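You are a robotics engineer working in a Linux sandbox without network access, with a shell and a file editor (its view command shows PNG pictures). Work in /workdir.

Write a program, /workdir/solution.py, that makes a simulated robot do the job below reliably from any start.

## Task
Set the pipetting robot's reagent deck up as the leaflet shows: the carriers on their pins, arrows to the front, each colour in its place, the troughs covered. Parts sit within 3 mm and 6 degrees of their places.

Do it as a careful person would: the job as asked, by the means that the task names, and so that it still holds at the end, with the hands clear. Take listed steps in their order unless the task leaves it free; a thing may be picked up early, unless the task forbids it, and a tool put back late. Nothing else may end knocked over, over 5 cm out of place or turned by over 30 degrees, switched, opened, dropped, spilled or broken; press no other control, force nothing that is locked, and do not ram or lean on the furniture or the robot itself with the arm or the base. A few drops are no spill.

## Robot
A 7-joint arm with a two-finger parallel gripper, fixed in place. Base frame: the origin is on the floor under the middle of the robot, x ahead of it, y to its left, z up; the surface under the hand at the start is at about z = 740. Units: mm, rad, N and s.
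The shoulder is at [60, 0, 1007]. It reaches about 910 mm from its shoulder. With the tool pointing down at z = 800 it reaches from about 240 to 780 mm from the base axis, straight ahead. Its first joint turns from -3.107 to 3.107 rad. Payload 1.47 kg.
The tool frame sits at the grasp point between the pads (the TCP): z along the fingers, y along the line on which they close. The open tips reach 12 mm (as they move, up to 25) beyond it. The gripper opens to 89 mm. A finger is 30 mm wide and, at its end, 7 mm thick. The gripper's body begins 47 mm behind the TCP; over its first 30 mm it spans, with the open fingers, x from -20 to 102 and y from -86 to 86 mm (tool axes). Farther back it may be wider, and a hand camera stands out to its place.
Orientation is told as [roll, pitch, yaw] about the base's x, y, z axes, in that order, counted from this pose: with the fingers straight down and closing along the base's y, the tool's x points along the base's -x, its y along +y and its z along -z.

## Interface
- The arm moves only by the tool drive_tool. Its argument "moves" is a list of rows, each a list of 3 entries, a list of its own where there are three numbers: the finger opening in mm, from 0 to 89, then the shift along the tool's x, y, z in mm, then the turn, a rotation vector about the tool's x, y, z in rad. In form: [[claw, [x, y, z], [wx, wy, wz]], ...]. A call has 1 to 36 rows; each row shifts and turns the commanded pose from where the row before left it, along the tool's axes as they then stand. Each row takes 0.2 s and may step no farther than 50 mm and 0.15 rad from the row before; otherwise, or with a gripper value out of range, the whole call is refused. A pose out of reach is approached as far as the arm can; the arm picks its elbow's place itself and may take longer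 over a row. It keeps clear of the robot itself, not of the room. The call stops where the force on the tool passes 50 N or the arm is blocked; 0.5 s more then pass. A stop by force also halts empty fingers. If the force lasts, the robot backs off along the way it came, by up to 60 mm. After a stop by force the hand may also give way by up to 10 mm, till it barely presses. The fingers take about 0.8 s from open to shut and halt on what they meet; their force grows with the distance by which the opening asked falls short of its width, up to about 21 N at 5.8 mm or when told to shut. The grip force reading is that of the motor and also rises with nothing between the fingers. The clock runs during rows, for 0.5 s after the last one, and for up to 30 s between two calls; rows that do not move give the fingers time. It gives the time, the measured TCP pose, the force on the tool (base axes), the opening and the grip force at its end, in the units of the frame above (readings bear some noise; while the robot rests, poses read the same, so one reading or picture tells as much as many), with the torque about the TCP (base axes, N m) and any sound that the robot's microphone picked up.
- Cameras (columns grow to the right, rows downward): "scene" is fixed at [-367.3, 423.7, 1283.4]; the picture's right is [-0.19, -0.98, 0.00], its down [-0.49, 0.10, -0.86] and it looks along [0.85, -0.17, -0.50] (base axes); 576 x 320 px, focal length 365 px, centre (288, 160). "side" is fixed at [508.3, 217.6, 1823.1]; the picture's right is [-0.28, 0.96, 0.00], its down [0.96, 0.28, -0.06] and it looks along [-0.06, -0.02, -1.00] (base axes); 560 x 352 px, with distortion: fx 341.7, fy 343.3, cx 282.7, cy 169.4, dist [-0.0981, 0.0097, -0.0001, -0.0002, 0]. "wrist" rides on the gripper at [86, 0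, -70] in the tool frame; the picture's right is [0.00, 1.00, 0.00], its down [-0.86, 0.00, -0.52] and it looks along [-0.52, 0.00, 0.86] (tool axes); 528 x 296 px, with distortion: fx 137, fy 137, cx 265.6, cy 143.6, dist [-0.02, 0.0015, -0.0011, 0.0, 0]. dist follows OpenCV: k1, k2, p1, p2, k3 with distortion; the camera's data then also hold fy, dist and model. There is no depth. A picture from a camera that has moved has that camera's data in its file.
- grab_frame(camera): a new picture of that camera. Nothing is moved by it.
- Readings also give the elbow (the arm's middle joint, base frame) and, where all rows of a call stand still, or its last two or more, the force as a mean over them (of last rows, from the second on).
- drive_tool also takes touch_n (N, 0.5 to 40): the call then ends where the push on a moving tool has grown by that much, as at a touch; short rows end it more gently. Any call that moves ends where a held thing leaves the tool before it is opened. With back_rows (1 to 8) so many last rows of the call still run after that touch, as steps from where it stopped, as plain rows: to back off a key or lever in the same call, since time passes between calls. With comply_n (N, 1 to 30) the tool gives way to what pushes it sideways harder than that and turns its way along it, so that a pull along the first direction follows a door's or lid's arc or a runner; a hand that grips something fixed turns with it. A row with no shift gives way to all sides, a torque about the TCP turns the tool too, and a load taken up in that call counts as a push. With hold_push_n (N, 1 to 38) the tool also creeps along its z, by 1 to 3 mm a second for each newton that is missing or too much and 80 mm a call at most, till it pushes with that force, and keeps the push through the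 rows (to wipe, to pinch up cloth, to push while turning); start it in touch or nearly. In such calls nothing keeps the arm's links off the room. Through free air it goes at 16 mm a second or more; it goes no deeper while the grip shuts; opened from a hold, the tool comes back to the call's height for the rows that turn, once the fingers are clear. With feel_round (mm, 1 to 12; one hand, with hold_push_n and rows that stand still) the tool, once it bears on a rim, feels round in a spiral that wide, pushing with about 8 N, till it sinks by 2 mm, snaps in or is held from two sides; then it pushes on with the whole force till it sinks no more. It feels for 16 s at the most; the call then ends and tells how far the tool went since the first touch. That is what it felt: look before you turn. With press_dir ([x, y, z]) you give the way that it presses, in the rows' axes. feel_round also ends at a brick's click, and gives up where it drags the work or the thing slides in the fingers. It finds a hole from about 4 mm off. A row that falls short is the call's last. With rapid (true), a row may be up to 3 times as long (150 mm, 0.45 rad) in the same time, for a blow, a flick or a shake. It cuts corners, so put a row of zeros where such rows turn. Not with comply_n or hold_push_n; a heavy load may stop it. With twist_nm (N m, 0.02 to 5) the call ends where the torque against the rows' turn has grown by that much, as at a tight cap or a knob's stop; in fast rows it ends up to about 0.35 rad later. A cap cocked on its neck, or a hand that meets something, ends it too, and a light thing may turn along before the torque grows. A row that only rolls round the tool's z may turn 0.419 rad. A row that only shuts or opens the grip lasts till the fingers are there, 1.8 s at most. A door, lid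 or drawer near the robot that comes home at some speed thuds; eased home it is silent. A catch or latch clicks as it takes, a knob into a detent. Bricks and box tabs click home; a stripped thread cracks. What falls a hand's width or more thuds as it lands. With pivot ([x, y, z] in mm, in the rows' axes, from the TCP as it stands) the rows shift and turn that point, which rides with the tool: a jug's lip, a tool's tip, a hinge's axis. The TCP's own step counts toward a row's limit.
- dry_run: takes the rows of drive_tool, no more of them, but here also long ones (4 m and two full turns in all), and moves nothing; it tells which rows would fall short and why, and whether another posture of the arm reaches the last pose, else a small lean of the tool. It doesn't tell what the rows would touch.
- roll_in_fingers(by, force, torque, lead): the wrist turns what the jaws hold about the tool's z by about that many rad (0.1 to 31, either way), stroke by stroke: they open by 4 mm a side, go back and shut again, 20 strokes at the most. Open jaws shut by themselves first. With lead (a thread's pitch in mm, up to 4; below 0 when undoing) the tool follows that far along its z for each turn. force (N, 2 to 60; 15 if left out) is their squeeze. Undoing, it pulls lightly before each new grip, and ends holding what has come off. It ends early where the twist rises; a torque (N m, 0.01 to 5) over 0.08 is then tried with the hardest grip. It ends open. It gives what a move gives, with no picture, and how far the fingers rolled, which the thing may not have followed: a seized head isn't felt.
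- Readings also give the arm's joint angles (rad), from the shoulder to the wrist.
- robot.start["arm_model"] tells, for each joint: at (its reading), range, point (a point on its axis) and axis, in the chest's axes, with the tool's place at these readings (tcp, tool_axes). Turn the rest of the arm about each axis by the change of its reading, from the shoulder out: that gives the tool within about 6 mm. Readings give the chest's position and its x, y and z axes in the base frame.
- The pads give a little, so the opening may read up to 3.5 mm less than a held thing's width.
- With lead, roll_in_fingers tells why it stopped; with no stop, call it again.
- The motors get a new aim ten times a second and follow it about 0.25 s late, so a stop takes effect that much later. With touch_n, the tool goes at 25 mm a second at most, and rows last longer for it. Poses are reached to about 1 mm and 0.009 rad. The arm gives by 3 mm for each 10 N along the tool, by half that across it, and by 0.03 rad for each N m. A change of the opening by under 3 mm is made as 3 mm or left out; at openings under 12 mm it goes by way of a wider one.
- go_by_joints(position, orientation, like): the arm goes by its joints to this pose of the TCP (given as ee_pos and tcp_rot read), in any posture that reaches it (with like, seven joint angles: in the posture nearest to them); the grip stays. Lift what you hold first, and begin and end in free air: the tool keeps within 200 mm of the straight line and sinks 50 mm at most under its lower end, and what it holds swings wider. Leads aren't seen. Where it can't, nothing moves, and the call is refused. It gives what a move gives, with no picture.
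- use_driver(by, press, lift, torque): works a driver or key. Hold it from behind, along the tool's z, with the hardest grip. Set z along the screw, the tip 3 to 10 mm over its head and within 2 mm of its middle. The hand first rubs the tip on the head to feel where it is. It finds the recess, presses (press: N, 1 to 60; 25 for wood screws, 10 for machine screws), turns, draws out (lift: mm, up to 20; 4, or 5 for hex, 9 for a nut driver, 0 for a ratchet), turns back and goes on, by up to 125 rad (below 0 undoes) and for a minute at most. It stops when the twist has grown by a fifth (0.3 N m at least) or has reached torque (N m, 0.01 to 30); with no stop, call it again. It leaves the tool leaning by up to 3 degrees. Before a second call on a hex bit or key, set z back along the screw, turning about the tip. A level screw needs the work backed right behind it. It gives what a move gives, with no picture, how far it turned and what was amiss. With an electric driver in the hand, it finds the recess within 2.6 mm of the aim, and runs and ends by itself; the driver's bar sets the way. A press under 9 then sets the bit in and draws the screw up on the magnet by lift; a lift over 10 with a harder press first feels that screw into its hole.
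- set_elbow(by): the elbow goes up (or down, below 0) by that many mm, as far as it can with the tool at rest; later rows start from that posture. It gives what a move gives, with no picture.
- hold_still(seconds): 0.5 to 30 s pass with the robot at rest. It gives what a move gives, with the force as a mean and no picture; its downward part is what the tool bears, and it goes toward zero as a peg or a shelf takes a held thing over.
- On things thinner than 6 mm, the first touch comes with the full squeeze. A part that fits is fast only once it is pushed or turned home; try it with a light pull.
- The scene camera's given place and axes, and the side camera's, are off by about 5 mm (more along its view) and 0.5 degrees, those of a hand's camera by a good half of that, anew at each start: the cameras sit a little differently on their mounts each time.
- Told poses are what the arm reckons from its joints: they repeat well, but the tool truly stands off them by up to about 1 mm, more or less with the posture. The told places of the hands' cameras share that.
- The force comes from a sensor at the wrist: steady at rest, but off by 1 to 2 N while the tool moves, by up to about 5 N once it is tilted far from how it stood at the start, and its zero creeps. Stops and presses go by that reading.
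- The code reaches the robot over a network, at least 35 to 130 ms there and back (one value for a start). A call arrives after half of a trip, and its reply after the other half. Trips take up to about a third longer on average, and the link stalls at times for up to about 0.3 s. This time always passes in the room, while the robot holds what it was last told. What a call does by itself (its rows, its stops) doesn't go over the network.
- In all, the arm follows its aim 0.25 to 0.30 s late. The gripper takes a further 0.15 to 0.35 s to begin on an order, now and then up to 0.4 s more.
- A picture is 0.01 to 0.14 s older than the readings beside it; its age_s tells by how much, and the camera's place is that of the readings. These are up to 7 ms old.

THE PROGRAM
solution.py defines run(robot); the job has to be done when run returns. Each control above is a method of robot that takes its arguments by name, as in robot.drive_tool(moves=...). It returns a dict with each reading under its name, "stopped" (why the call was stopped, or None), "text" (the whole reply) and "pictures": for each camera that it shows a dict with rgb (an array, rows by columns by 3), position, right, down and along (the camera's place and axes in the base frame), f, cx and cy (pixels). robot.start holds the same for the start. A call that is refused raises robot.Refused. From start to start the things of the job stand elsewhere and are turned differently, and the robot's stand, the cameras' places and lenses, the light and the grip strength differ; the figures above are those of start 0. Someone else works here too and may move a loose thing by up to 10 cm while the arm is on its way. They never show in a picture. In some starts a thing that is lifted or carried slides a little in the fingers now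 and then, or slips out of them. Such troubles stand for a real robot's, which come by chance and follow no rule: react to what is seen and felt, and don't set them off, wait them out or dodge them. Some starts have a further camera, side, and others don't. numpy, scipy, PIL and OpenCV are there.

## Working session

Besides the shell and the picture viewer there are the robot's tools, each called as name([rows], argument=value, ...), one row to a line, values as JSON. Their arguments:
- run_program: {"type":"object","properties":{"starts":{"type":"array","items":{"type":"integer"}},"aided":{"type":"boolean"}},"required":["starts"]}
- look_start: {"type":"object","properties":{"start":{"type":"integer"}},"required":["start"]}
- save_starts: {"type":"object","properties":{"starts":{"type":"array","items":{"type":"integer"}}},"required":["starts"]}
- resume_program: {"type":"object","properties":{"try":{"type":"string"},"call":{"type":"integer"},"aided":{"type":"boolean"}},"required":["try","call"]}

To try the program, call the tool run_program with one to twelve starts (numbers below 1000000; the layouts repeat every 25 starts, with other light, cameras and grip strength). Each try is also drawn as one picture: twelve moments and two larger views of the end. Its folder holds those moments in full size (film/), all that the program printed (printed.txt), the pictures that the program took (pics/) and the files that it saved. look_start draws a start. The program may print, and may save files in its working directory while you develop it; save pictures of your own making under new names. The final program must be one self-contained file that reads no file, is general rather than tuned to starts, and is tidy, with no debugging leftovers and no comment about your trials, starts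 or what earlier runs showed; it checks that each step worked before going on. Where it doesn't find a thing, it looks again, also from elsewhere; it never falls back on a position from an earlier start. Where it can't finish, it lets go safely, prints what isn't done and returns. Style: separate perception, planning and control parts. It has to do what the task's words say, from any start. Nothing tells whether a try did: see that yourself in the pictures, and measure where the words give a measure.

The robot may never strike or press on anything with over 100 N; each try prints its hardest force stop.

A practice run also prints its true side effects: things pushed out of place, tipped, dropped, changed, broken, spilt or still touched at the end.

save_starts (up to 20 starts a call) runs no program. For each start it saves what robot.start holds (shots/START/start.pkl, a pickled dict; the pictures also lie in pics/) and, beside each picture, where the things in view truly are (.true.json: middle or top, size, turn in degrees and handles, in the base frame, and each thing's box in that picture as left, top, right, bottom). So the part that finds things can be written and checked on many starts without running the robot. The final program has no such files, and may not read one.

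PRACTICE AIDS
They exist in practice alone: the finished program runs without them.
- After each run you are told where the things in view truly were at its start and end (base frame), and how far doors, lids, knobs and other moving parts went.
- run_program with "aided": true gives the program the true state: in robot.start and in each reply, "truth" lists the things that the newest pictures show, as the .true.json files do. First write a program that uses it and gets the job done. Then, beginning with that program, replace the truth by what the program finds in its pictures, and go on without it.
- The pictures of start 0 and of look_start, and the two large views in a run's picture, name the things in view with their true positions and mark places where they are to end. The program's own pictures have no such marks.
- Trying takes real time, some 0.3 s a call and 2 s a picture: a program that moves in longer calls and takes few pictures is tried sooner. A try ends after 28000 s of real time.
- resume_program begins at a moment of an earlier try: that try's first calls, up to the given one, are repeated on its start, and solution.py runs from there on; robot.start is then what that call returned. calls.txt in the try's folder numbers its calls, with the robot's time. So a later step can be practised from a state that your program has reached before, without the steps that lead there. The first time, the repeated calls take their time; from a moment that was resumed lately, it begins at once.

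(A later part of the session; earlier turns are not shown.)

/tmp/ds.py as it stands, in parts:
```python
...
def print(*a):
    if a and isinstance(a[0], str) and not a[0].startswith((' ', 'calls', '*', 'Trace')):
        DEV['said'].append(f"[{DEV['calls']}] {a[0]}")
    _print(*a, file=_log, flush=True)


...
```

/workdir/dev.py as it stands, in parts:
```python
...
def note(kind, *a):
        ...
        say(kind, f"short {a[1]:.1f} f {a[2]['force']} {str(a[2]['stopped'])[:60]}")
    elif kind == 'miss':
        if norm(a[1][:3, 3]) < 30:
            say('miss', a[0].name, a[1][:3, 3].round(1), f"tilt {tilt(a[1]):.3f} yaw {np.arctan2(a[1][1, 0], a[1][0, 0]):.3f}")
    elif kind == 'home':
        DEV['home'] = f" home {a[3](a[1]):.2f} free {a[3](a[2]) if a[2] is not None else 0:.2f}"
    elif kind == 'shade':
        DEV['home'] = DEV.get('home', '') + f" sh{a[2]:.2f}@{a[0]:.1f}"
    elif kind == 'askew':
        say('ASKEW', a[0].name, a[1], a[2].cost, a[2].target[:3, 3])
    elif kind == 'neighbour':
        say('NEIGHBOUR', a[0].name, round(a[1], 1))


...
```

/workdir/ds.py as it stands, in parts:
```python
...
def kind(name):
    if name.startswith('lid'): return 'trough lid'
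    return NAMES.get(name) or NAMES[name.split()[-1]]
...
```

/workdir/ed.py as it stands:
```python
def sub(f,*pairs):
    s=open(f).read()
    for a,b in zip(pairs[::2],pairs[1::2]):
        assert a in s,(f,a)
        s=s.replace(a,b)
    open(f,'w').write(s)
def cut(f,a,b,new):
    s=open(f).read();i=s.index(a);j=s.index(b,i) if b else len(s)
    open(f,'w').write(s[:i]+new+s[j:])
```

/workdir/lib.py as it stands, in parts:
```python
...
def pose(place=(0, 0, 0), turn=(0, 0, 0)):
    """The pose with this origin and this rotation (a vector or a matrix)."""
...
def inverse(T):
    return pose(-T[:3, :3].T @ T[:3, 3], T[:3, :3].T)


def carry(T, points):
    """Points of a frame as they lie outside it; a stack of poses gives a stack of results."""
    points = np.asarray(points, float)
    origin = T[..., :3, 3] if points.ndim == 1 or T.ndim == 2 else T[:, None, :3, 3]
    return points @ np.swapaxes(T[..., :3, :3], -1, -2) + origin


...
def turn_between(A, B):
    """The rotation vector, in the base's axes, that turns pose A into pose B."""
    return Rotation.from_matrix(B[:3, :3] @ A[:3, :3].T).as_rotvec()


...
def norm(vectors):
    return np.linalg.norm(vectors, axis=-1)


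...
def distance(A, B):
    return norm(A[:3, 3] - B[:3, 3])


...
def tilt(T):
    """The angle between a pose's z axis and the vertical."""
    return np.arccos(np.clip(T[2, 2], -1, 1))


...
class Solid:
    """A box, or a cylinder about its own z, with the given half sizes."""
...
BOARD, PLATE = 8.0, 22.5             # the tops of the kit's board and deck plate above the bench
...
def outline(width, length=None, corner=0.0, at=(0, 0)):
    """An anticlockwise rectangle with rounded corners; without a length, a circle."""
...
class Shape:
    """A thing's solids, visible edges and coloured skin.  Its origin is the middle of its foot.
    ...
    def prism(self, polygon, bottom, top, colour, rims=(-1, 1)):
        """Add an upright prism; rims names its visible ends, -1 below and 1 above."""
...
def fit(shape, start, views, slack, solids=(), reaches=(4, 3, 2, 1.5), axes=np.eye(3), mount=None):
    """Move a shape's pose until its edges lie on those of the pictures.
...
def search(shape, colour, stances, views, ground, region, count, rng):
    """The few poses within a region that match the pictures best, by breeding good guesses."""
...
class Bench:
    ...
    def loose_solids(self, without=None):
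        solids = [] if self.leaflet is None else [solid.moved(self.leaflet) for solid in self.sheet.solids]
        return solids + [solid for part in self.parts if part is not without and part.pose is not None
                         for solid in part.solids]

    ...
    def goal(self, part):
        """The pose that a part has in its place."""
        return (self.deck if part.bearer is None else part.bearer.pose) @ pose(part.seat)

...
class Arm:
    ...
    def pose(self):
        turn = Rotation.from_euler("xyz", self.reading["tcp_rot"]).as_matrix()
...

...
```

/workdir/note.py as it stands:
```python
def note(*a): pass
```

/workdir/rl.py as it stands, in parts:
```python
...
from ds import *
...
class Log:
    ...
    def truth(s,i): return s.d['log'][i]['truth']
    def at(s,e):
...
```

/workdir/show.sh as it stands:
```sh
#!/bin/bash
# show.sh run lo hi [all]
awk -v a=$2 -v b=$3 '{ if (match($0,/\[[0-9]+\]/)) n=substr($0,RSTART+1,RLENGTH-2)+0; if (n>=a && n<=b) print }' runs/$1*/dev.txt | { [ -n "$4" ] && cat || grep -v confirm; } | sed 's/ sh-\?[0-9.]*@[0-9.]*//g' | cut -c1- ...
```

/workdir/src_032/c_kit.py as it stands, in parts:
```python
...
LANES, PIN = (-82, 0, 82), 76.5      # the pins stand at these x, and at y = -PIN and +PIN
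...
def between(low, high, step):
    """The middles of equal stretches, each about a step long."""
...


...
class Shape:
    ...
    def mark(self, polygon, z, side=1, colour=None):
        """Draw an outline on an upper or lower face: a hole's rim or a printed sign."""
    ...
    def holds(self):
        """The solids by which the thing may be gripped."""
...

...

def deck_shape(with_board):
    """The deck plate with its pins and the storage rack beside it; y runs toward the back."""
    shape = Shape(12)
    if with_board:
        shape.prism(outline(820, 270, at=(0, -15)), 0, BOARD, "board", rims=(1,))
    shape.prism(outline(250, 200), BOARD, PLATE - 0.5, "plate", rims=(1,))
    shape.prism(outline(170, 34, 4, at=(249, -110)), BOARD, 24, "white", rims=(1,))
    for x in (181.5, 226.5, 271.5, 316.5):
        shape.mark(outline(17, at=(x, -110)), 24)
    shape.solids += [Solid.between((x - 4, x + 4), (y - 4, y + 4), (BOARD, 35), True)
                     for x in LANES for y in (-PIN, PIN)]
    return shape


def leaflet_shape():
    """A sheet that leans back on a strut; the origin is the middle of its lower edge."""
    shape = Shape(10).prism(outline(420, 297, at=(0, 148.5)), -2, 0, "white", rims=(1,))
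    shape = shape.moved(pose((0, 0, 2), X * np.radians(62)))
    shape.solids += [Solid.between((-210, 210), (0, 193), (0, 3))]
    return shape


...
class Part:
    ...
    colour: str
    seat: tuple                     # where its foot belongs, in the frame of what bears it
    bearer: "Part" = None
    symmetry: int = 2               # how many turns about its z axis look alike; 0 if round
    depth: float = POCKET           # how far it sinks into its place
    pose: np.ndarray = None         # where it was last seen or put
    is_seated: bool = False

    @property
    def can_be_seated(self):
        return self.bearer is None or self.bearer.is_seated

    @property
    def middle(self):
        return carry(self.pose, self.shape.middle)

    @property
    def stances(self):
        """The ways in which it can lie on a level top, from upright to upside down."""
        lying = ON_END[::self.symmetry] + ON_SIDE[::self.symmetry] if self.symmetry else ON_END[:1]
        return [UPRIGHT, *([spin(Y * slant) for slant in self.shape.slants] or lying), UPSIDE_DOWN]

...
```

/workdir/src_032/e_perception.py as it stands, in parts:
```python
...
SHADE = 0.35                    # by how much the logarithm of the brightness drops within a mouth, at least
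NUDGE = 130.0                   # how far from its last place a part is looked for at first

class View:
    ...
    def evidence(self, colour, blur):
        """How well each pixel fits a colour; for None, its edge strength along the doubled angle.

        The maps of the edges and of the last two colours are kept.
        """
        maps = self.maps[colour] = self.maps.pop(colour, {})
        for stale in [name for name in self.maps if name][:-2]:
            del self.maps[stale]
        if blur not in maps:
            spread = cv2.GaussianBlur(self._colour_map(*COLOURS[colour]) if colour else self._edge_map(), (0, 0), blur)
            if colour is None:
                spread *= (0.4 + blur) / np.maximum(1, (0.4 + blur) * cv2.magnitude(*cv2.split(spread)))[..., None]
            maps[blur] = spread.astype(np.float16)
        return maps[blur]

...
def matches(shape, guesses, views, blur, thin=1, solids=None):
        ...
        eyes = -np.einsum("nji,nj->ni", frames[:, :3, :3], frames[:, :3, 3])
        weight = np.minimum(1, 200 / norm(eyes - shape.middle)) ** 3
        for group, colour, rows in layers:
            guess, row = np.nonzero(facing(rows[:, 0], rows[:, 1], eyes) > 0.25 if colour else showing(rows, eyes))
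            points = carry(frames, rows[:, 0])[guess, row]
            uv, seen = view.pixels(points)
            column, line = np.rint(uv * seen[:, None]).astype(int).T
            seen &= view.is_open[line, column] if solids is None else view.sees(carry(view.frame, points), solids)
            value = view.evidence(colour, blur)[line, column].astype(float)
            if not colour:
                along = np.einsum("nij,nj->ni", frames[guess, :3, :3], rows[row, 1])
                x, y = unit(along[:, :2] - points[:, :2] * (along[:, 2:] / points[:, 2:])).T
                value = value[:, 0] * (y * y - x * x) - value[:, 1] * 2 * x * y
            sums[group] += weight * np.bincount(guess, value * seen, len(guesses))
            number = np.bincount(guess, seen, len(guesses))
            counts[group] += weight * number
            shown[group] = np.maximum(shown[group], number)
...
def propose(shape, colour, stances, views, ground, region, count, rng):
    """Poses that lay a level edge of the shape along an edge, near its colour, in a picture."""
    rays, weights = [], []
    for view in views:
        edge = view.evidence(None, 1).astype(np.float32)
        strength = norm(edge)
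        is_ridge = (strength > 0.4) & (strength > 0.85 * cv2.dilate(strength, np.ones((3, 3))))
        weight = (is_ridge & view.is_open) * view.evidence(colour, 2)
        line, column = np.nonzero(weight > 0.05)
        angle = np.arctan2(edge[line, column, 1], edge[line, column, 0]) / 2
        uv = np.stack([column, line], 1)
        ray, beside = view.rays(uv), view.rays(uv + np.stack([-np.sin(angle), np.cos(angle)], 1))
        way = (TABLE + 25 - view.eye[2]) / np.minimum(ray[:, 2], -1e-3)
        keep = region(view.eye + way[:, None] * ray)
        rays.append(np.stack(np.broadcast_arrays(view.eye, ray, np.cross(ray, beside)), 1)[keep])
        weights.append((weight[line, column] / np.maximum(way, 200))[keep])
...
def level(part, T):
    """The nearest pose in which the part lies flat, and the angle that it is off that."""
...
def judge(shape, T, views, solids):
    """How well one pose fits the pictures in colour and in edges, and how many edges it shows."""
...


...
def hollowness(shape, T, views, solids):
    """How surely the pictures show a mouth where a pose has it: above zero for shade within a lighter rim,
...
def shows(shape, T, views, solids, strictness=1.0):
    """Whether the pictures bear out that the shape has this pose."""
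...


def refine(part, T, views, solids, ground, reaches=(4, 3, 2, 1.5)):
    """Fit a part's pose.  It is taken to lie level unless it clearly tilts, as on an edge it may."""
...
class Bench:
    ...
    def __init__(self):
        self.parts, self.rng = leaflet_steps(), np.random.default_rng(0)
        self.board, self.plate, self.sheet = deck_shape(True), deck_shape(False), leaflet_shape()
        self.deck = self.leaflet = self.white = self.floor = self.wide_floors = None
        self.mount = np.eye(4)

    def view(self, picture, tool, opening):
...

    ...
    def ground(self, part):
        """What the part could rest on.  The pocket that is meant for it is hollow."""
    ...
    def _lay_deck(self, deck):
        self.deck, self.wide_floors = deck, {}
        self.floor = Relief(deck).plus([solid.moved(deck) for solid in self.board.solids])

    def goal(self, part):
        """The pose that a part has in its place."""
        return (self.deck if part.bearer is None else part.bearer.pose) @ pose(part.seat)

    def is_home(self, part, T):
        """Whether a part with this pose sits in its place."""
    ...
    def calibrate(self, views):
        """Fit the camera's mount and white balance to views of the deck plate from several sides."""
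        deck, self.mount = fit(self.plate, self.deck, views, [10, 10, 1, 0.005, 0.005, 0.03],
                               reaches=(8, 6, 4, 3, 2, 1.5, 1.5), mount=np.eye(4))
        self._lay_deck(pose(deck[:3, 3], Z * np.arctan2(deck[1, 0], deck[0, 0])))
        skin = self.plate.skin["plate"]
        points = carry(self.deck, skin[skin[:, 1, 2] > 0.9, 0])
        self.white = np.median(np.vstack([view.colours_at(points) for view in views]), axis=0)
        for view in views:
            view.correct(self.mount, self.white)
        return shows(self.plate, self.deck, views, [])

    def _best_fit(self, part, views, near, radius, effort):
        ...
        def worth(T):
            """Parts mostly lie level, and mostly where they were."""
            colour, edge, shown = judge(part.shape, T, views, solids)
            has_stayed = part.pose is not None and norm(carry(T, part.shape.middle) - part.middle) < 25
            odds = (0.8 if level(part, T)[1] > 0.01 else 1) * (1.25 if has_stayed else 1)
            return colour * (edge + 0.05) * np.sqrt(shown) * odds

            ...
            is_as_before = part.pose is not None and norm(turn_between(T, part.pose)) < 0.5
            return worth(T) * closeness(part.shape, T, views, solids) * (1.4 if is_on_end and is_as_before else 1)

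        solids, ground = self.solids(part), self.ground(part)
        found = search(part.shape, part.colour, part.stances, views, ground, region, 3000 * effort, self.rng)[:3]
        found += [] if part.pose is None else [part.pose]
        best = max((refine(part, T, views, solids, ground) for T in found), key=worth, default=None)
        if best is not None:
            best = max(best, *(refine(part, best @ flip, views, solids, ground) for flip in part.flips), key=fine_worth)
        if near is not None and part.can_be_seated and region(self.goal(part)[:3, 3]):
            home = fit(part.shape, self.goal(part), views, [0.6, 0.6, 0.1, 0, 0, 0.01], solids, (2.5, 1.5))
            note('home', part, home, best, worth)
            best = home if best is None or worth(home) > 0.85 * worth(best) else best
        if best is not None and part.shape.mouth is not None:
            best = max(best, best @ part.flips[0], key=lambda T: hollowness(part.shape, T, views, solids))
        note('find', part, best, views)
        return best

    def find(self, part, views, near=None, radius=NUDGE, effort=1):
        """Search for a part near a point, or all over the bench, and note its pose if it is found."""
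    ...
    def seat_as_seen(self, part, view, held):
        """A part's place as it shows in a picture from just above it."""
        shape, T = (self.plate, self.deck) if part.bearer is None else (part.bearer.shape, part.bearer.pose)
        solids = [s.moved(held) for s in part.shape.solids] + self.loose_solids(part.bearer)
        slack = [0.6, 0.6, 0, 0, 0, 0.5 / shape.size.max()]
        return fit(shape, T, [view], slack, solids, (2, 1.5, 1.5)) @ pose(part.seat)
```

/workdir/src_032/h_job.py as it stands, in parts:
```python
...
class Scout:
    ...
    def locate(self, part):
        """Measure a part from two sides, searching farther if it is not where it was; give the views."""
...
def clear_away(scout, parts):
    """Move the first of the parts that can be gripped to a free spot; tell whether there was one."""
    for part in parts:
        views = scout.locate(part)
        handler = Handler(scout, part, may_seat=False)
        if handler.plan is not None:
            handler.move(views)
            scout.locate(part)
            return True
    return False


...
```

View /workdir/runs/033_start609/film.png

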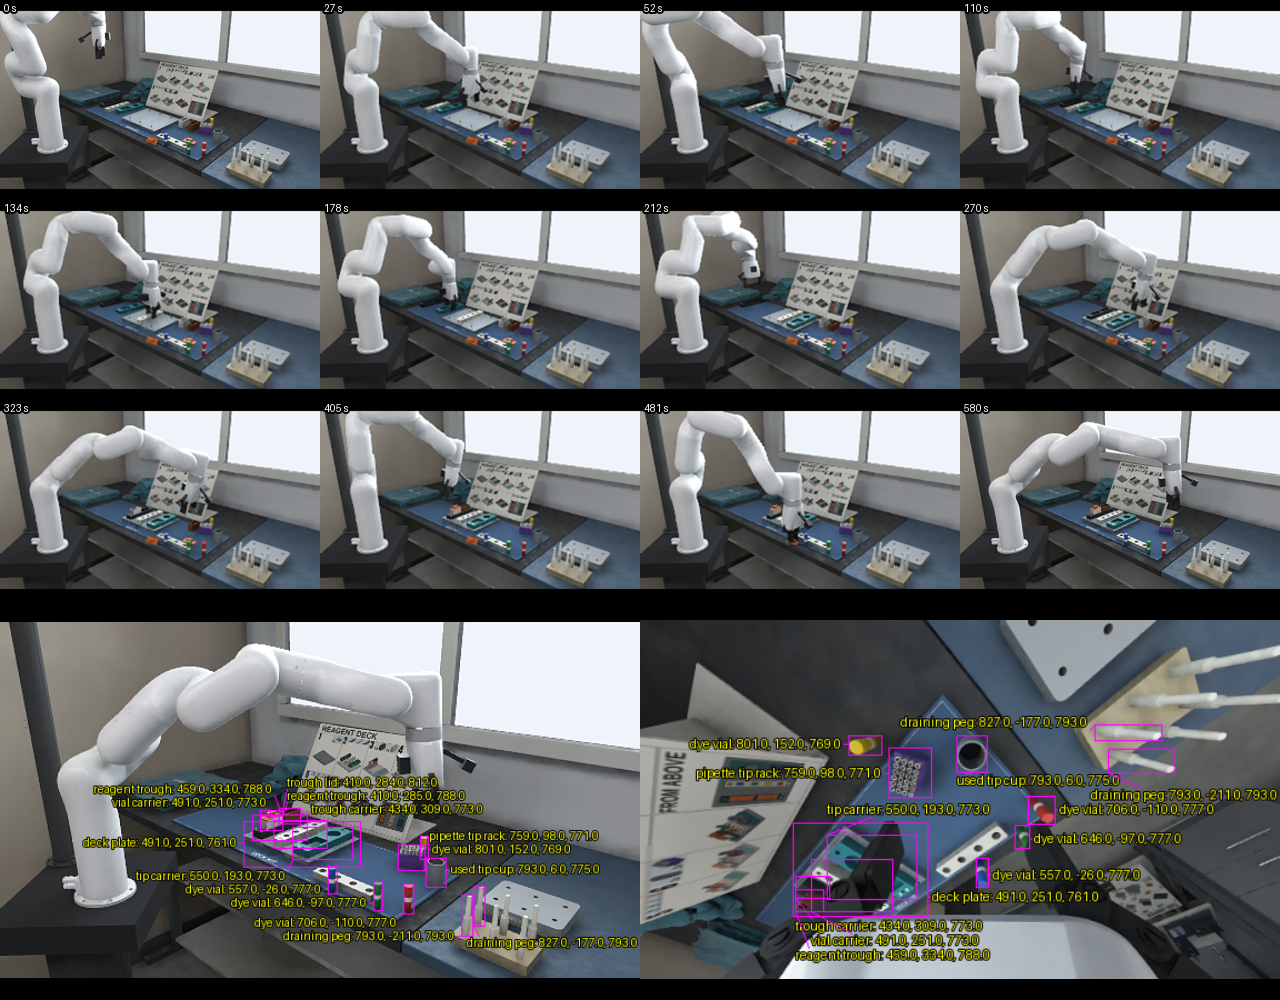

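```bash
cd /workdir && cat > ins.py <<'E'
import glob,re,sys,collections
stat=collections.defaultdict(collections.Counter)
for f in sorted(sum((glob.glob(f'runs/{p}*/dev.txt') for p in sys.argv[1:]),[])):
    seq=[];name=None;out=[]
    for l in open(f):
        m=re.search(r'in hand (.*?) v\[',l)
        if m: name=m[1]
        m=re.search(r'plan .* (seat|PARK) w',l)
        if m: kind=m[1]
        m=re.search(r'\] (lowered|pushed|felt) short (-?[\d.]+)',l)
        if m and kind=='seat':
            if m[1]=='lowered': out.append([name])
            out[-1].append((m[1][0],float(m[2])))
    s=''
    for o in out:
        k=o[0].split()[-1] if not o[0].startswith('lid') else 'lid'
        code=''.join(a for a,_ in o[1:])+('' if o[-1][1]<3.7 else '!')
        stat[k][code]+=1;s+=' '+(k[:3]+':'+code if code!='l' else '.')
    print(f.split('/')[1],s)
for k,v in stat.items(): print(k,dict(v))
E
python3 ins.py 021 023 024 025 030 031 032 033
```

```text
021_start216  . . car:lpp . . lid:lpp . . . . . cup:lppf .
021_start219  . . . tro:lp . . . . via:lp . . cup:lp .
021_start222  . . car:lpp . . . . . . . . cup:lp rac:lpp! rac:l! rac:l! rac:l! .
021_start301  . . . . . . . . . . . . rac:lp
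021_start307  . . . . tro:lp . . via:lp . . . . .
021_start317  . . . tro:lp . . . . . . . . rac:lpp
023_start216  . . . . tro:lppf . . . . . . . rac:lppf
023_start222  car:lp . . tro:lppf . . . . . . . . rac:lppf
023_start301  . . . . . . . . . . . . .
023_start317  . . . . . . . .
024_start317  . . . . . . . . . . . . .
024_start342  . car:lp . . . . . . . . . . .
024_start367  . . . . . . . . . . . . .
025_start402  . . . . tro:lp lid:lpp . . . . . . rac:lppf
025_start405  . car:lp . . . . . . . . . cup:lppf .
030_start410  . . . . . . .
030_start416  . . . . . . .
031_start401  . car:lp . . . . .
031_start415  . . . . . lid:lp . cup:lppf
031_start416  . car:lpp . . . . . .
031_start421  . . . . . . . .
032_start501  . . . . . . . . . . . cup:lp .
032_start502  . . . . . . . via:lp . . . cup:lp .
032_start505  . . car:lp . . . . . . . . . .
032_start507  . car:lp . tro:lppf tro:lp . . . . . . .
032_start510  . . . tro:lp . . . . . . . cup:lp rac:lpp
032_start515  . . car:lp tro:lpp . . . . . . . cup:lppf rac:lpp
032_start516  . . . tro:lppf . . . . . . . . .
032_start517 
032_start519  . . car:lp . . . . . . . . . rac:lppf
032_start521  . . . tro:lppf . . . . . . . . .
032_start522  car:lp . car:lpp . . . . . . . . . rac:lppf
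032_start524  .
033_start517  . . . . . . . . . . . . .
033_start524  car:lp car:lppf! . car:lppf tro:lppf tro:lppf lid:lppf! lid:lppf lid:lppf! lid:lppf! lid:lp lid:lppf . via:lp . via:lpp . rac:lp
033_start600  . . . . tro:lp . . . via:lppf . . cup:lpp rac:lppf
033_start603  . . . . . . . . . . . . .
033_start604  . . . . . . . . . . . . rac:lp
033_start606  . . . . . . . . . . . . .
033_start608  car:lp . . . . . . . . . . . .
033_start609  . . . . . . .
033_start611  . . . . . . . . . . . . .
033_start612  . . car:lp . . . . . . . . . rac:lp
033_start613  . . . . . . . . . . . cup:lp .
033_start623  . . . . . . . . . . . . .
carrier {'l': 112, 'lpp': 4, 'lp': 12, 'lppf!': 1, 'lppf': 1}
trough {'l': 69, 'lp': 7, 'lppf': 7, 'lpp': 1}
lid {'lpp': 2, 'l': 69, 'lp': 2, 'lppf!': 3, 'lppf': 2}
vial {'l': 141, 'lp': 4, 'lpp': 1, 'lppf': 1}
cup {'lppf': 4, 'lp': 6, 'l': 31, 'lpp': 1}
rack {'l': 26, 'lpp!': 1, 'l!': 3, 'lp': 4, 'lpp': 3, 'lppf': 6}
```

```bash
cd /workdir && export OMP_NUM_THREADS=1 OPENBLAS_NUM_THREADS=1; cat > q32.py <<'E'
from rl import *
lib.note=lambda *a:None
plate=Shape(12).prism(outline(250,200),BOARD,PLATE-.5,'plate',rims=(1,))
pins=np.array([(x,y,22) for x in(-82,82) for y in(-76,76)])
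for d in sorted(glob.glob('runs/03[23]_*/log.pkl'))[int(sys.argv[1])::2]:
    name=d.split('/')[1];L=Log(name);out=[];b=L.b
    for e in L.ev:
        if e['kind']!='find' or len(e['views'])!=2 or e['T'] is None: continue
        p,vs=L.at(e)
        if not p.can_be_seated or distance(e['T'],b.goal(p))>15: continue
        p.pose=e['T']
        T=fit(plate,b.deck,vs,[3,3,0,0,0,.02],b.loose_solids())
        out.append(norm(carry(T,pins)-carry(b.deck,pins)).max())
        if '524' in name: print((inverse(b.deck)@T)[:2,3],turn_between(b.deck,T)[2])
    print(name,np.round(out,1),flush=True)
E
(python3 q32.py 0 & python3 q32.py 1; wait)
```

```text
032_start502 [0.4 0.2 0.3 0.6 0.4 0.6 0.3 0.9 0.3 0.2 0.5 0.6 0.5]
032_start501 [0.5 0.4 0.3 0.5 0.2 0.4 0.5 0.4 0.3 0.4 0.5 0.4 0.5]
032_start507 [0.5 0.2 0.4 0.4 0.4 0.5 0.2 2.4 0.4 0.3 0.2 0.6 1. ]
032_start505 [0.3 0.3 0.5 0.3 0.4 0.5 0.7 0.3 0.3 0.4 0.6 0.3 0.5]
032_start515 [0.2 0.1 0.4 0.1 0.1 0.3 0.1 0.3 0.6 0.2 0.2 0.2 0.3]
032_start510 [0.4 0.3 0.5 0.6 0.6 0.8 0.3 0.4 0.4 0.2 0.3 0.2 0.5]
032_start519 [0.2 0.2 0.5 0.1 0.6 0.4 0.5 0.7 0.2 0.3 0.2 0.3 0.6]
032_start516 [0.3 0.6 0.5 0.5 0.6 0.4 0.6 0.9 0.6 0.4 0.7 0.6 0.4]
032_start522 [0.2 0.4 0.3 0.4 0.7 0.6 0.5 0.5 0.5 0.4 0.3 0.5 0.8]
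032_start521 [0.5 0.3 0.4 0.3 0.2 0.3 0.3 0.7 0.2 0.4 0.5 0.5 0.7]
[-0.41  0.49] 0.0007954357770625755
[-0.82 -0.83] 0.0052506155010068915
[-0.99 -2.2 ] 0.012474698631094978
[-0.59 -1.93] 0.012684240706352401
[-1.21 -1.98] 0.013785202512822845
[-0.8  -1.82] 0.011961330792359275
[-0.75 -1.9 ] 0.01174969427134905
[-0.83 -1.93] 0.011752333997920413
[-1.05 -1.43] 0.012614799528624921
[ 0.38 -1.31] 0.010602165542726034
[-1.16 -1.64] 0.011757635893540539
[-1.19 -1.45] 0.01201324402421147
[-1.23 -1.38] 0.012065712822292823
[-1.01 -0.98] 0.0119038680742202
[-0.97 -0.91] 0.01204200225483632
033_start524 [0.7 1.8 3.8 3.4 3.8 3.3 3.3 3.4 3.2 2.5 3.3 3.2 3.2 2.7 2.7]
033_start517 [0.2 0.3 0.3 0.3 0.5 0.6 0.3 0.9 0.4 0.2 0.3 0.2 0.3]
033_start603 [0.3 0.5 0.6 0.8 0.5 0.6 0.6 0.2 0.1 0.3 0.3 0.3 0.2]
033_start600 [0.5 0.2 0.5 0.7 0.7 0.6 0.7 0.7 0.5 0.2 0.2 0.4 0.5]
033_start606 [0.2 0.4 0.2 0.3 0.1 0.4 0.3 0.3 0.3 0.3 0.3 0.4 0.4]
033_start604 [0.3 0.1 0.4 0.4 0.5 0.4 0.5 0.8 0.4 0.2 0.3 0.2 0.5]
033_start611 [0.4 0.1 0.2 0.3 0.2 0.3 0.4 0.2 0.2 0.1 0.3 0.1 0.5]
033_start608 [0.2 0.4 0.2 0.3 0.4 0.2 0.2 0.4 0.4 0.3 0.6 0.3 0.3]
033_start613 [0.2 0.6 0.4 0.4 0.4 0.3 0.3 0.5 0.6 0.5 0.5 0.6 0.3]
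033_start612 [0.4 0.4 0.3 0.5 0.4 0.5 0.5 0.6 1.  0.3 0.1 0.2 0.5]
033_start623 [0.2 0.8 0.2 0.3 0.2 0.4 0.4 0.9 0.7 0.4 0.4 0.2 0.2]
```

```bash
cd /workdir && export OMP_NUM_THREADS=1 OPENBLAS_NUM_THREADS=1 && python3 - <<'E'
from ed import sub,cut
cut('src/c_kit.py','def deck_shape(','def leaflet_shape','''def deck_shape(with_rack=False, with_board=False):
    """The deck plate with its pins, the storage rack beside it and the board under both; y runs toward the back."""
    shape = Shape(12)
    if with_board:
        shape.prism(outline(820, 270, at=(0, -15)), 0, BOARD, "board", rims=(1,))
    shape.prism(outline(250, 200), BOARD, PLATE - 0.5, "plate", rims=(1,))
    if with_rack:
        shape.prism(outline(170, 34, 4, at=(249, -110)), BOARD, 24, "white", rims=(1,))
        for x in (181.5, 226.5, 271.5, 316.5):
            shape.mark(outline(17, at=(x, -110)), 24)
    shape.solids += [Solid.between((x - 4, x + 4), (y - 4, y + 4), (BOARD, 35), True)
                     for x in LANES for y in (-PIN, PIN)]
    return shape


''')
sub('src/c_kit.py','''    @property
    def flips(self):
        """The half turns that change its looks but hardly its outline."""
        middle = self.shape.holds[0].frame[:3, 3]
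        return [pose(middle, axis * np.pi) @ pose(-middle) for axis in ((X, Y, Z) if self.symmetry == 1 else [X])]
''','''    def flips(self, T):
        """The poses half a turn from T that look much like it and stand as low."""
        middle, axes = self.shape.holds[0].frame[:3, 3], (X, Y, Z) if self.symmetry == 1 else [X]
        flips = np.array([T @ pose(middle, axis * np.pi) @ pose(-middle) for axis in axes])
        foot = carry(T, self.shape.corners)[:, 2].min()
        return list(flips[abs(carry(flips, self.shape.corners)[..., 2].min(1) - foot) < 3])
''')
sub('src/e_perception.py','''            best = max(best, *(refine(part, best @ flip, views, solids, ground) for flip in part.flips), key=fine_worth)
''','''            best = max([best] + [refine(part, T, views, solids, ground) for T in part.flips(best)], key=fine_worth)
''','''            best = max(best, best @ part.flips[0], key=lambda T: hollowness(part.shape, T, views, solids))
''','''            best = max([best] + part.flips(best), key=lambda T: hollowness(part.shape, T, views, solids))
''','''        self.board, self.plate, self.sheet = deck_shape(True), deck_shape(False), leaflet_shape()
        self.deck = self.leaflet = self.white = self.floor = self.wide_floors = None
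''','''        self.board, self.plate, self.sheet = deck_shape(True, True), deck_shape(), leaflet_shape()
        self.deck = self.plate_pose = self.leaflet = self.white = self.floor = self.wide_floors = None
''','''        self.deck, self.wide_floors = deck, {}
''','''        self.deck, self.plate_pose, self.wide_floors = deck, deck, {}
''','''        return (self.deck if part.bearer is None else part.bearer.pose) @ pose(part.seat)
''','''        return (self.plate_pose if part.bearer is None else part.bearer.pose) @ pose(part.seat)

    def track_plate(self, views):
        """The deck plate lies loose on the board; if it has been shoved, so has all that sits on it."""
        seen = fit(self.plate, self.plate_pose, views, [2, 2, 0, 0, 0, 0.015], self.loose_solids())
        shove = norm(carry(seen, self.plate.corners) - carry(self.plate_pose, self.plate.corners)).max()
        note('shove', shove)
        if shove > 1.5:
            self.plate_pose = seen
            for part in self.parts:
                part.pose = self.goal(part) if part.is_seated else part.pose
''','''        deck, self.mount = fit(self.plate, self.deck, views, [10, 10, 1, 0.005, 0.005, 0.03],
''','''        target = deck_shape(with_rack=True)
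        deck, self.mount = fit(target, self.deck, views, [10, 10, 1, 0.005, 0.005, 0.03],
''','''        return shows(self.plate, self.deck, views, [])
''','''        return shows(target, self.deck, views, [])
''','''(self.plate, self.deck) if part.bearer is None''','''(self.plate, self.plate_pose) if part.bearer is None''',
'''        The maps of the edges and of the last two colours are kept.
''','''        The values come as bytes, with FULL for 1.  The maps of the edges and of the last two colours are kept.
''','''            maps[blur] = spread.astype(np.float16)
''','''            maps[blur] = np.rint(FULL * spread).astype(np.int8)
''','''view.evidence(colour, blur)[line, column].astype(float)''','''view.evidence(colour, blur)[line, column] / FULL''',
'''view.evidence(None, 1).astype(np.float32)''','''view.evidence(None, 1) / np.float32(FULL)''',
'''(is_ridge & view.is_open) * view.evidence(colour, 2)''','''(is_ridge & view.is_open) * view.evidence(colour, 2) / FULL''',
'''NUDGE = 130.0 ''','''FULL = 127                      # what stands for 1 in a map of bytes
NUDGE = 130.0 ''')
sub('src/h_job.py','''            views = scout.locate(part)
            part.is_seated = bench.is_home(part, part.pose)
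''','''            views = scout.locate(part)
            if distance(part.pose, bench.goal(part)) < 15:
                bench.track_plate(views)
            part.is_seated = bench.is_home(part, part.pose)
''')
sub('dev.py',"""    elif kind == 'askew':""","""    elif kind == 'shove':
        if a[0] > 1.2:
            say('SHOVE', round(a[0], 1))
    elif kind == 'askew':""")
E
./build.sh lib; awk 'length>120' src/*.py; grep -n "flips" src/*.py; cat > q33.py <<'E'
"""re-run logged find events with the present code and compare with the truth"""
from rl import *
lib.note=lambda *a:None
k=int(sys.argv[1]);n=0;t0=time.time()
for d in sorted(sum((glob.glob(f'runs/{p}*/log.pkl') for p in sys.argv[3:]),[]))[k::2]:
    name=d.split('/')[1];L=Log(name);b=L.b;bad=0;cnt=0
    for e in L.ev:
        if e['kind']!='find' or not 2<=len(e['views'])<=5 or e['T'] is None: continue
        if sys.argv[2] not in b.parts[e['part']].name: continue
        p,vs=L.at(e);tr=[t for t in L.truth(e['views'][-1]) if t['name']==kind(p.name)]
        if not tr or p.pose is None: continue
        old=e['T'];b.find(p,vs,p.middle);T=p.pose;cnt+=1
        t=min(tr,key=lambda t:norm(carry(T,p.shape.middle)-t['centre']))
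        err=norm(carry(T,p.shape.middle)-t['centre']);dt=abs(np.degrees(tilt(T))-t['tilt'])
        if err>4 or dt>8: print(name,e['views'],p.name,'err',round(err,1),'tilt',round(np.degrees(tilt(T))),t['tilt'],'old',round(np.degrees(tilt(old))),flush=True)
    print(name,cnt,round(time.time()-t0),flush=True)
E
(timeout 560 python3 q33.py 0 lid 033 & timeout 560 python3 q33.py 1 lid 033; wait)
```

```text
src/c_kit.py:255:    def flips(self, T):
src/c_kit.py:258:        flips = np.array([T @ pose(middle, axis * np.pi) @ pose(-middle) for axis in axes])
src/c_kit.py:260:        return list(flips[abs(carry(flips, self.shape.corners)[..., 2].min(1) - foot) < 3])
src/e_perception.py:520:            best = max([best] + [refine(part, T, views, solids, ground) for T in part.flips(best)], key=fine_worth)
src/e_perception.py:526:            best = max([best] + part.flips(best), key=lambda T: hollowness(part.shape, T, views, solids))
033_start524 8 8
033_start517 8 8
033_start603 6 13
033_start600 6 14
033_start606 6 19
033_start604 6 20
033_start611 6 25
033_start608 6 26
033_start613 [62, 63] lid of the brown trough err 6.5 tilt 180 0 old 180
033_start613 [66, 67] lid of the brown trough err 6.2 tilt 180 0 old 180
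033_start613 [70, 71] lid of the brown trough err 6.2 tilt 180 0 old 180
033_start612 6 32
033_start613 [91, 92] lid of the brown trough err 5.3 tilt 180 0 old 0
033_start613 12 36
033_start623 [69, 70] lid of the brown trough err 6.2 tilt 180 0 old 180
033_start623 [73, 74] lid of the brown trough err 6.0 tilt 180 0 old 180
033_start623 12 43
```

```bash
cd /workdir && export OMP_NUM_THREADS=1 OPENBLAS_NUM_THREADS=1 && python3 - <<'E'
from ed import sub,cut
cut('src/c_kit.py','    def flips(self, T):','''    @property
    def solids''','''    @property
    def flips(self):
        """The half turns that change its looks but hardly its outline."""
        middle = self.shape.holds[0].frame[:3, 3]
        return [pose(middle, axis * np.pi) @ pose(-middle) for axis in ((X, Y, Z) if self.symmetry == 1 else [X])]

''')
sub('src/e_perception.py','''            best = max([best] + [refine(part, T, views, solids, ground) for T in part.flips(best)], key=fine_worth)
''','''            best = max(best, *(refine(part, best @ flip, views, solids, ground) for flip in part.flips), key=fine_worth)
''','''            best = max([best] + part.flips(best), key=lambda T: hollowness(part.shape, T, views, solids))
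''','''            best = max(best, best @ part.flips[0], key=lambda T: hollowness(part.shape, T, views, solids))
''','''            """Parts mostly lie level, and mostly where they were."""
            colour, edge, shown = judge(part.shape, T, views, solids)
            has_stayed = part.pose is not None and norm(carry(T, part.shape.middle) - part.middle) < 25
            odds = (0.8 if level(part, T)[1] > 0.01 else 1) * (1.25 if has_stayed else 1)
''','''            """Parts mostly lie level, mostly where they were, and not sunk into the ground."""
            colour, edge, shown = judge(part.shape, T, views, solids)
            corners = carry(T, part.shape.corners)
            is_sunk = corners[:, 2].min() < ground(corners).min() - 4
            has_stayed = part.pose is not None and norm(carry(T, part.shape.middle) - part.middle) < 25
            odds = (0.8 if level(part, T)[1] > 0.01 else 1) * (1.25 if has_stayed else 1) * (0.6 if is_sunk else 1)
''')
E
./build.sh lib; awk 'length>120' src/*.py; (timeout 560 python3 q33.py 0 "" 033 031 & timeout 560 python3 q33.py 1 "" 033 031; wait)
```

```text
031_start415 36 37
031_start401 36 39
031_start416 33 73
031_start421 37 77
033_start524 37 115
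033_start517 52 131
033_start603 34 149
033_start600 36 167
033_start606 35 186
033_start604 34 203
033_start611 34 223
033_start608 38 245
033_start613 45 273
033_start612 36 286
033_start623 [53, 54] lid of the white trough err 5.9 tilt 180 0 old 180
033_start623 45 325
```

```bash
cd /workdir && export OMP_NUM_THREADS=1 OPENBLAS_NUM_THREADS=1; ./show.sh 033_start623 160 205; python3 sv.py 033_start623:53 033_start623:54 033_start623:65 033_start623:66 033_start613:58 033_start613:59 033_start613:91 033_start613:92
```

```text
  [160] find brown trough v[51, 52] @[-82.  34.  47.] ERR [ 0.7  0.  -1. ] yaw 0 tilt 0/0 home 5.47 free 5.60 c0.90 e0.51 n76
  [160] miss brown trough [-0.3 -0.6 -0. ] tilt 0.000 yaw 0.003
  [165] find lid of the white trough v[53, 54] @[408. -48.  14.] ERR [ 0.1 -0.5 -5.9] yaw 0 tilt 180/0 z[-0.  0. -1.] c0.95 e0.53 n100
  [165] plan lid of the white trough PARK w58 lean 0.52->0.50 tw 0 grip [ 11.  -0. -11.] cost 16.64
  [171] find lid of the white trough v[56] @[409. -49.  19.] ERR [-0.6 -1.7 -0.9] yaw 0 tilt 0/0 c0.57 e0.50 n82
  [175] in hand lid of the white trough v[57] @[331.  30.  63.] ERR [ 0.6  3.7 -5.3] yaw -0 tilt 121/59 z[-0.   0.9 -0.5] slid [-1.5  0.   0.8] 0.000 [1.9 1.9 1.9 1.8 1.8 1.4 1.8] c0.71 e0.23 n61
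  [176] lowered short -1.6 f [-0.6, 0.3, -0.3] None
  [177] landed short -2.0 f [-0.7, 0.2, 0.1] stopped in row 2: the force on the tool changed by as much a
  [185] find lid of the white trough v[58, 59] @[319.  30.  19.] ERR [ 0.3 -0.8 -0.1] yaw 0 tilt 0/0 c0.92 e0.59 n106
  [185] plan lid of the white trough seat w12 lean 0.00->0.00 tw 0 grip [ 0.  0. 41.] cost 0.70
  [195] in hand lid of the white trough v[62] @[-82. -35. 115.] ERR [-0.3  0.1 -1.4] yaw 0 tilt 0/1 slid [-0.   0.1  0.1] 0.000 [2.8 2.8 2.5 2.7 2.8 2.3 2.8] c0.77 e0.40 n27
  [196] lowered short 0.3 f [-0.8, 0.5, 3.1] None
  [205] find lid of the white trough v[63, 64] @[-82. -35.  72.] ERR [ 0.2 -0.4 -1. ] yaw 0 tilt 0/0 home 6.82 free 6.86 c0.94 e0.55 n93
  [205] miss lid of the white trough [ 0.1 -0.1  0. ] tilt 0.000 yaw 0.003
```

View /workdir/v/a.png

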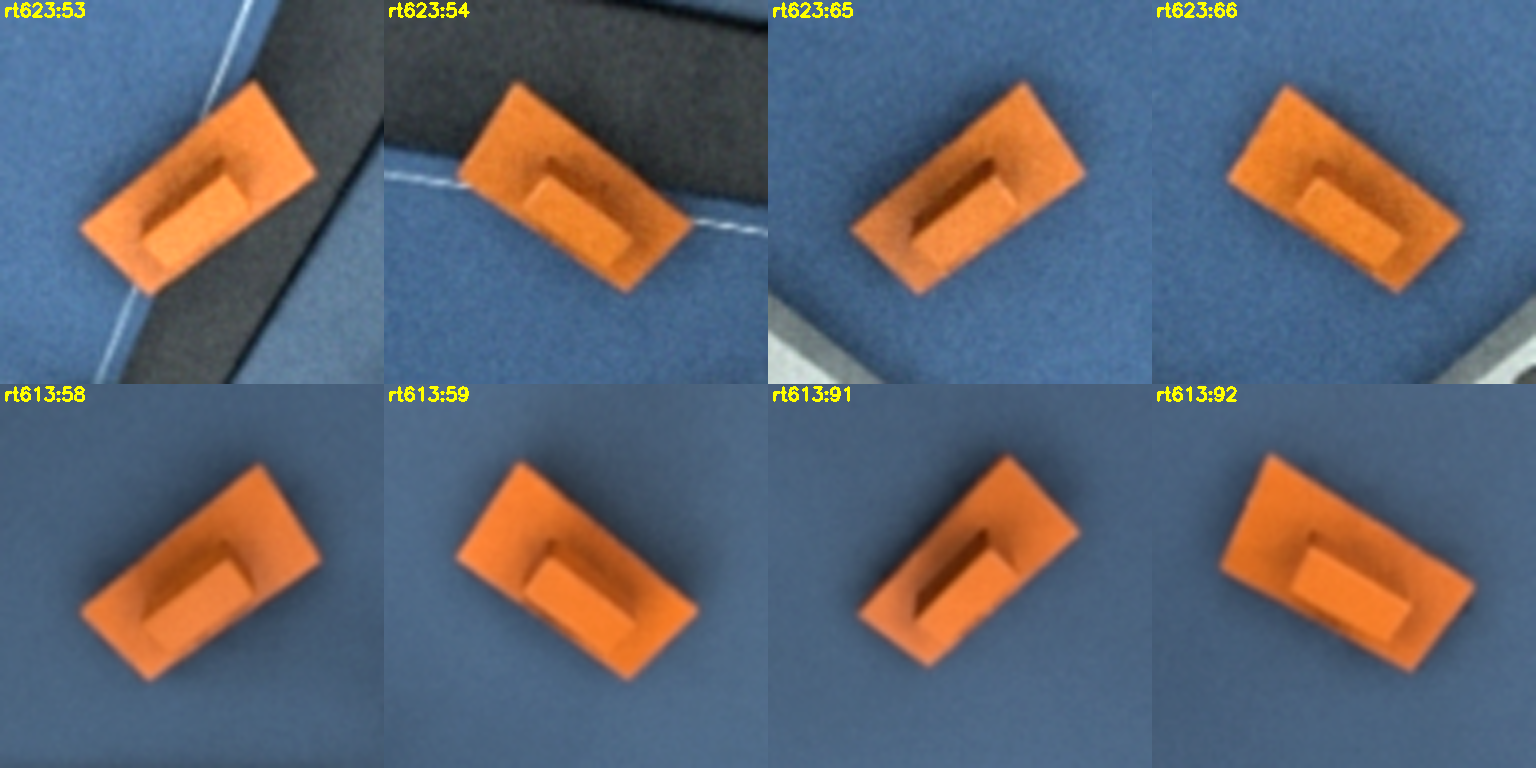

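```bash
cd /workdir && ls src && wc -l src/* && grep -n "flips\|is_sunk\|slants" src/*
```

```text
a_head.py
b_geom.py
c_kit.py
d_body.py
e_perception.py
f_planning.py
g_control.py
h_job.py
   19 src/a_head.py
  132 src/b_geom.py
  285 src/c_kit.py
   85 src/d_body.py
  597 src/e_perception.py
  356 src/f_planning.py
   69 src/g_control.py
  376 src/h_job.py
 1919 total
src/c_kit.py:50:    but is too fine to search by.  The mouth is the rim of a vessel's open top.  The slants are
src/c_kit.py:56:        self.edges, self.details, self.mouth, self.slants = np.zeros((0, 4, 3)), None, None, ()
src/c_kit.py:168:    shape.holds, shape.slants = shape.solids, np.radians([65, 121.6, 90])
src/c_kit.py:247:        return [UPRIGHT, *([spin(Y * slant) for slant in self.shape.slants] or lying), UPSIDE_DOWN]
src/c_kit.py:256:    def flips(self):
src/e_perception.py:506:            is_sunk = corners[:, 2].min() < ground(corners).min() - 4
src/e_perception.py:508:            odds = (0.8 if level(part, T)[1] > 0.01 else 1) * (1.25 if has_stayed else 1) * (0.6 if is_sunk else 1)
src/e_perception.py:522:            best = max(best, *(refine(part, best @ flip, views, solids, ground) for flip in part.flips), key=fine_worth)
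src/e_perception.py:528:            best = max(best, best @ part.flips[0], key=lambda T: hollowness(part.shape, T, views, solids))
```

```bash
cd /workdir && cat q33.py && cat final.sh build.sh
```

```text
"""re-run logged find events with the present code and compare with the truth"""
from rl import *
lib.note=lambda *a:None
k=int(sys.argv[1]);n=0;t0=time.time()
for d in sorted(sum((glob.glob(f'runs/{p}*/log.pkl') for p in sys.argv[3:]),[]))[k::2]:
    name=d.split('/')[1];L=Log(name);b=L.b;bad=0;cnt=0
    for e in L.ev:
        if e['kind']!='find' or not 2<=len(e['views'])<=5 or e['T'] is None: continue
        if sys.argv[2] not in b.parts[e['part']].name: continue
        p,vs=L.at(e);tr=[t for t in L.truth(e['views'][-1]) if t['name']==kind(p.name)]
        if not tr or p.pose is None: continue
        old=e['T'];b.find(p,vs,p.middle);T=p.pose;cnt+=1
        t=min(tr,key=lambda t:norm(carry(T,p.shape.middle)-t['centre']))
        err=norm(carry(T,p.shape.middle)-t['centre']);dt=abs(np.degrees(tilt(T))-t['tilt'])
        if err>4 or dt>8: print(name,e['views'],p.name,'err',round(err,1),'tilt',round(np.degrees(tilt(T))),t['tilt'],'old',round(np.degrees(tilt(old))),flush=True)
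    print(name,cnt,round(time.time()-t0),flush=True)
#!/bin/bash
# final.sh OUT : the program without dev notes, with two blank lines before each section
cd /workdir
cat src/*.py | grep -v '^ *note(' | python3 -c "
import sys,re
s=sys.stdin.read()
s=re.sub(r'\n+(# =====[^\n]*)\n+(?=class|def|@)',r'\n\n\n\1\n\n',s)
s=re.sub(r'\n+(# =====[^\n]*)\n+',r'\n\n\n\1\n\n',s)
sys.stdout.write(s.rstrip()+'\n')" > $1
#!/bin/bash
# ./build.sh [extra dev file] -> solution.py ; ./build.sh lib -> lib.py
cd /workdir
if [ "$1" = lib ]; then cat src/*.py note.py > lib.py; else cat src/*.py $1 > solution.py; fi
```

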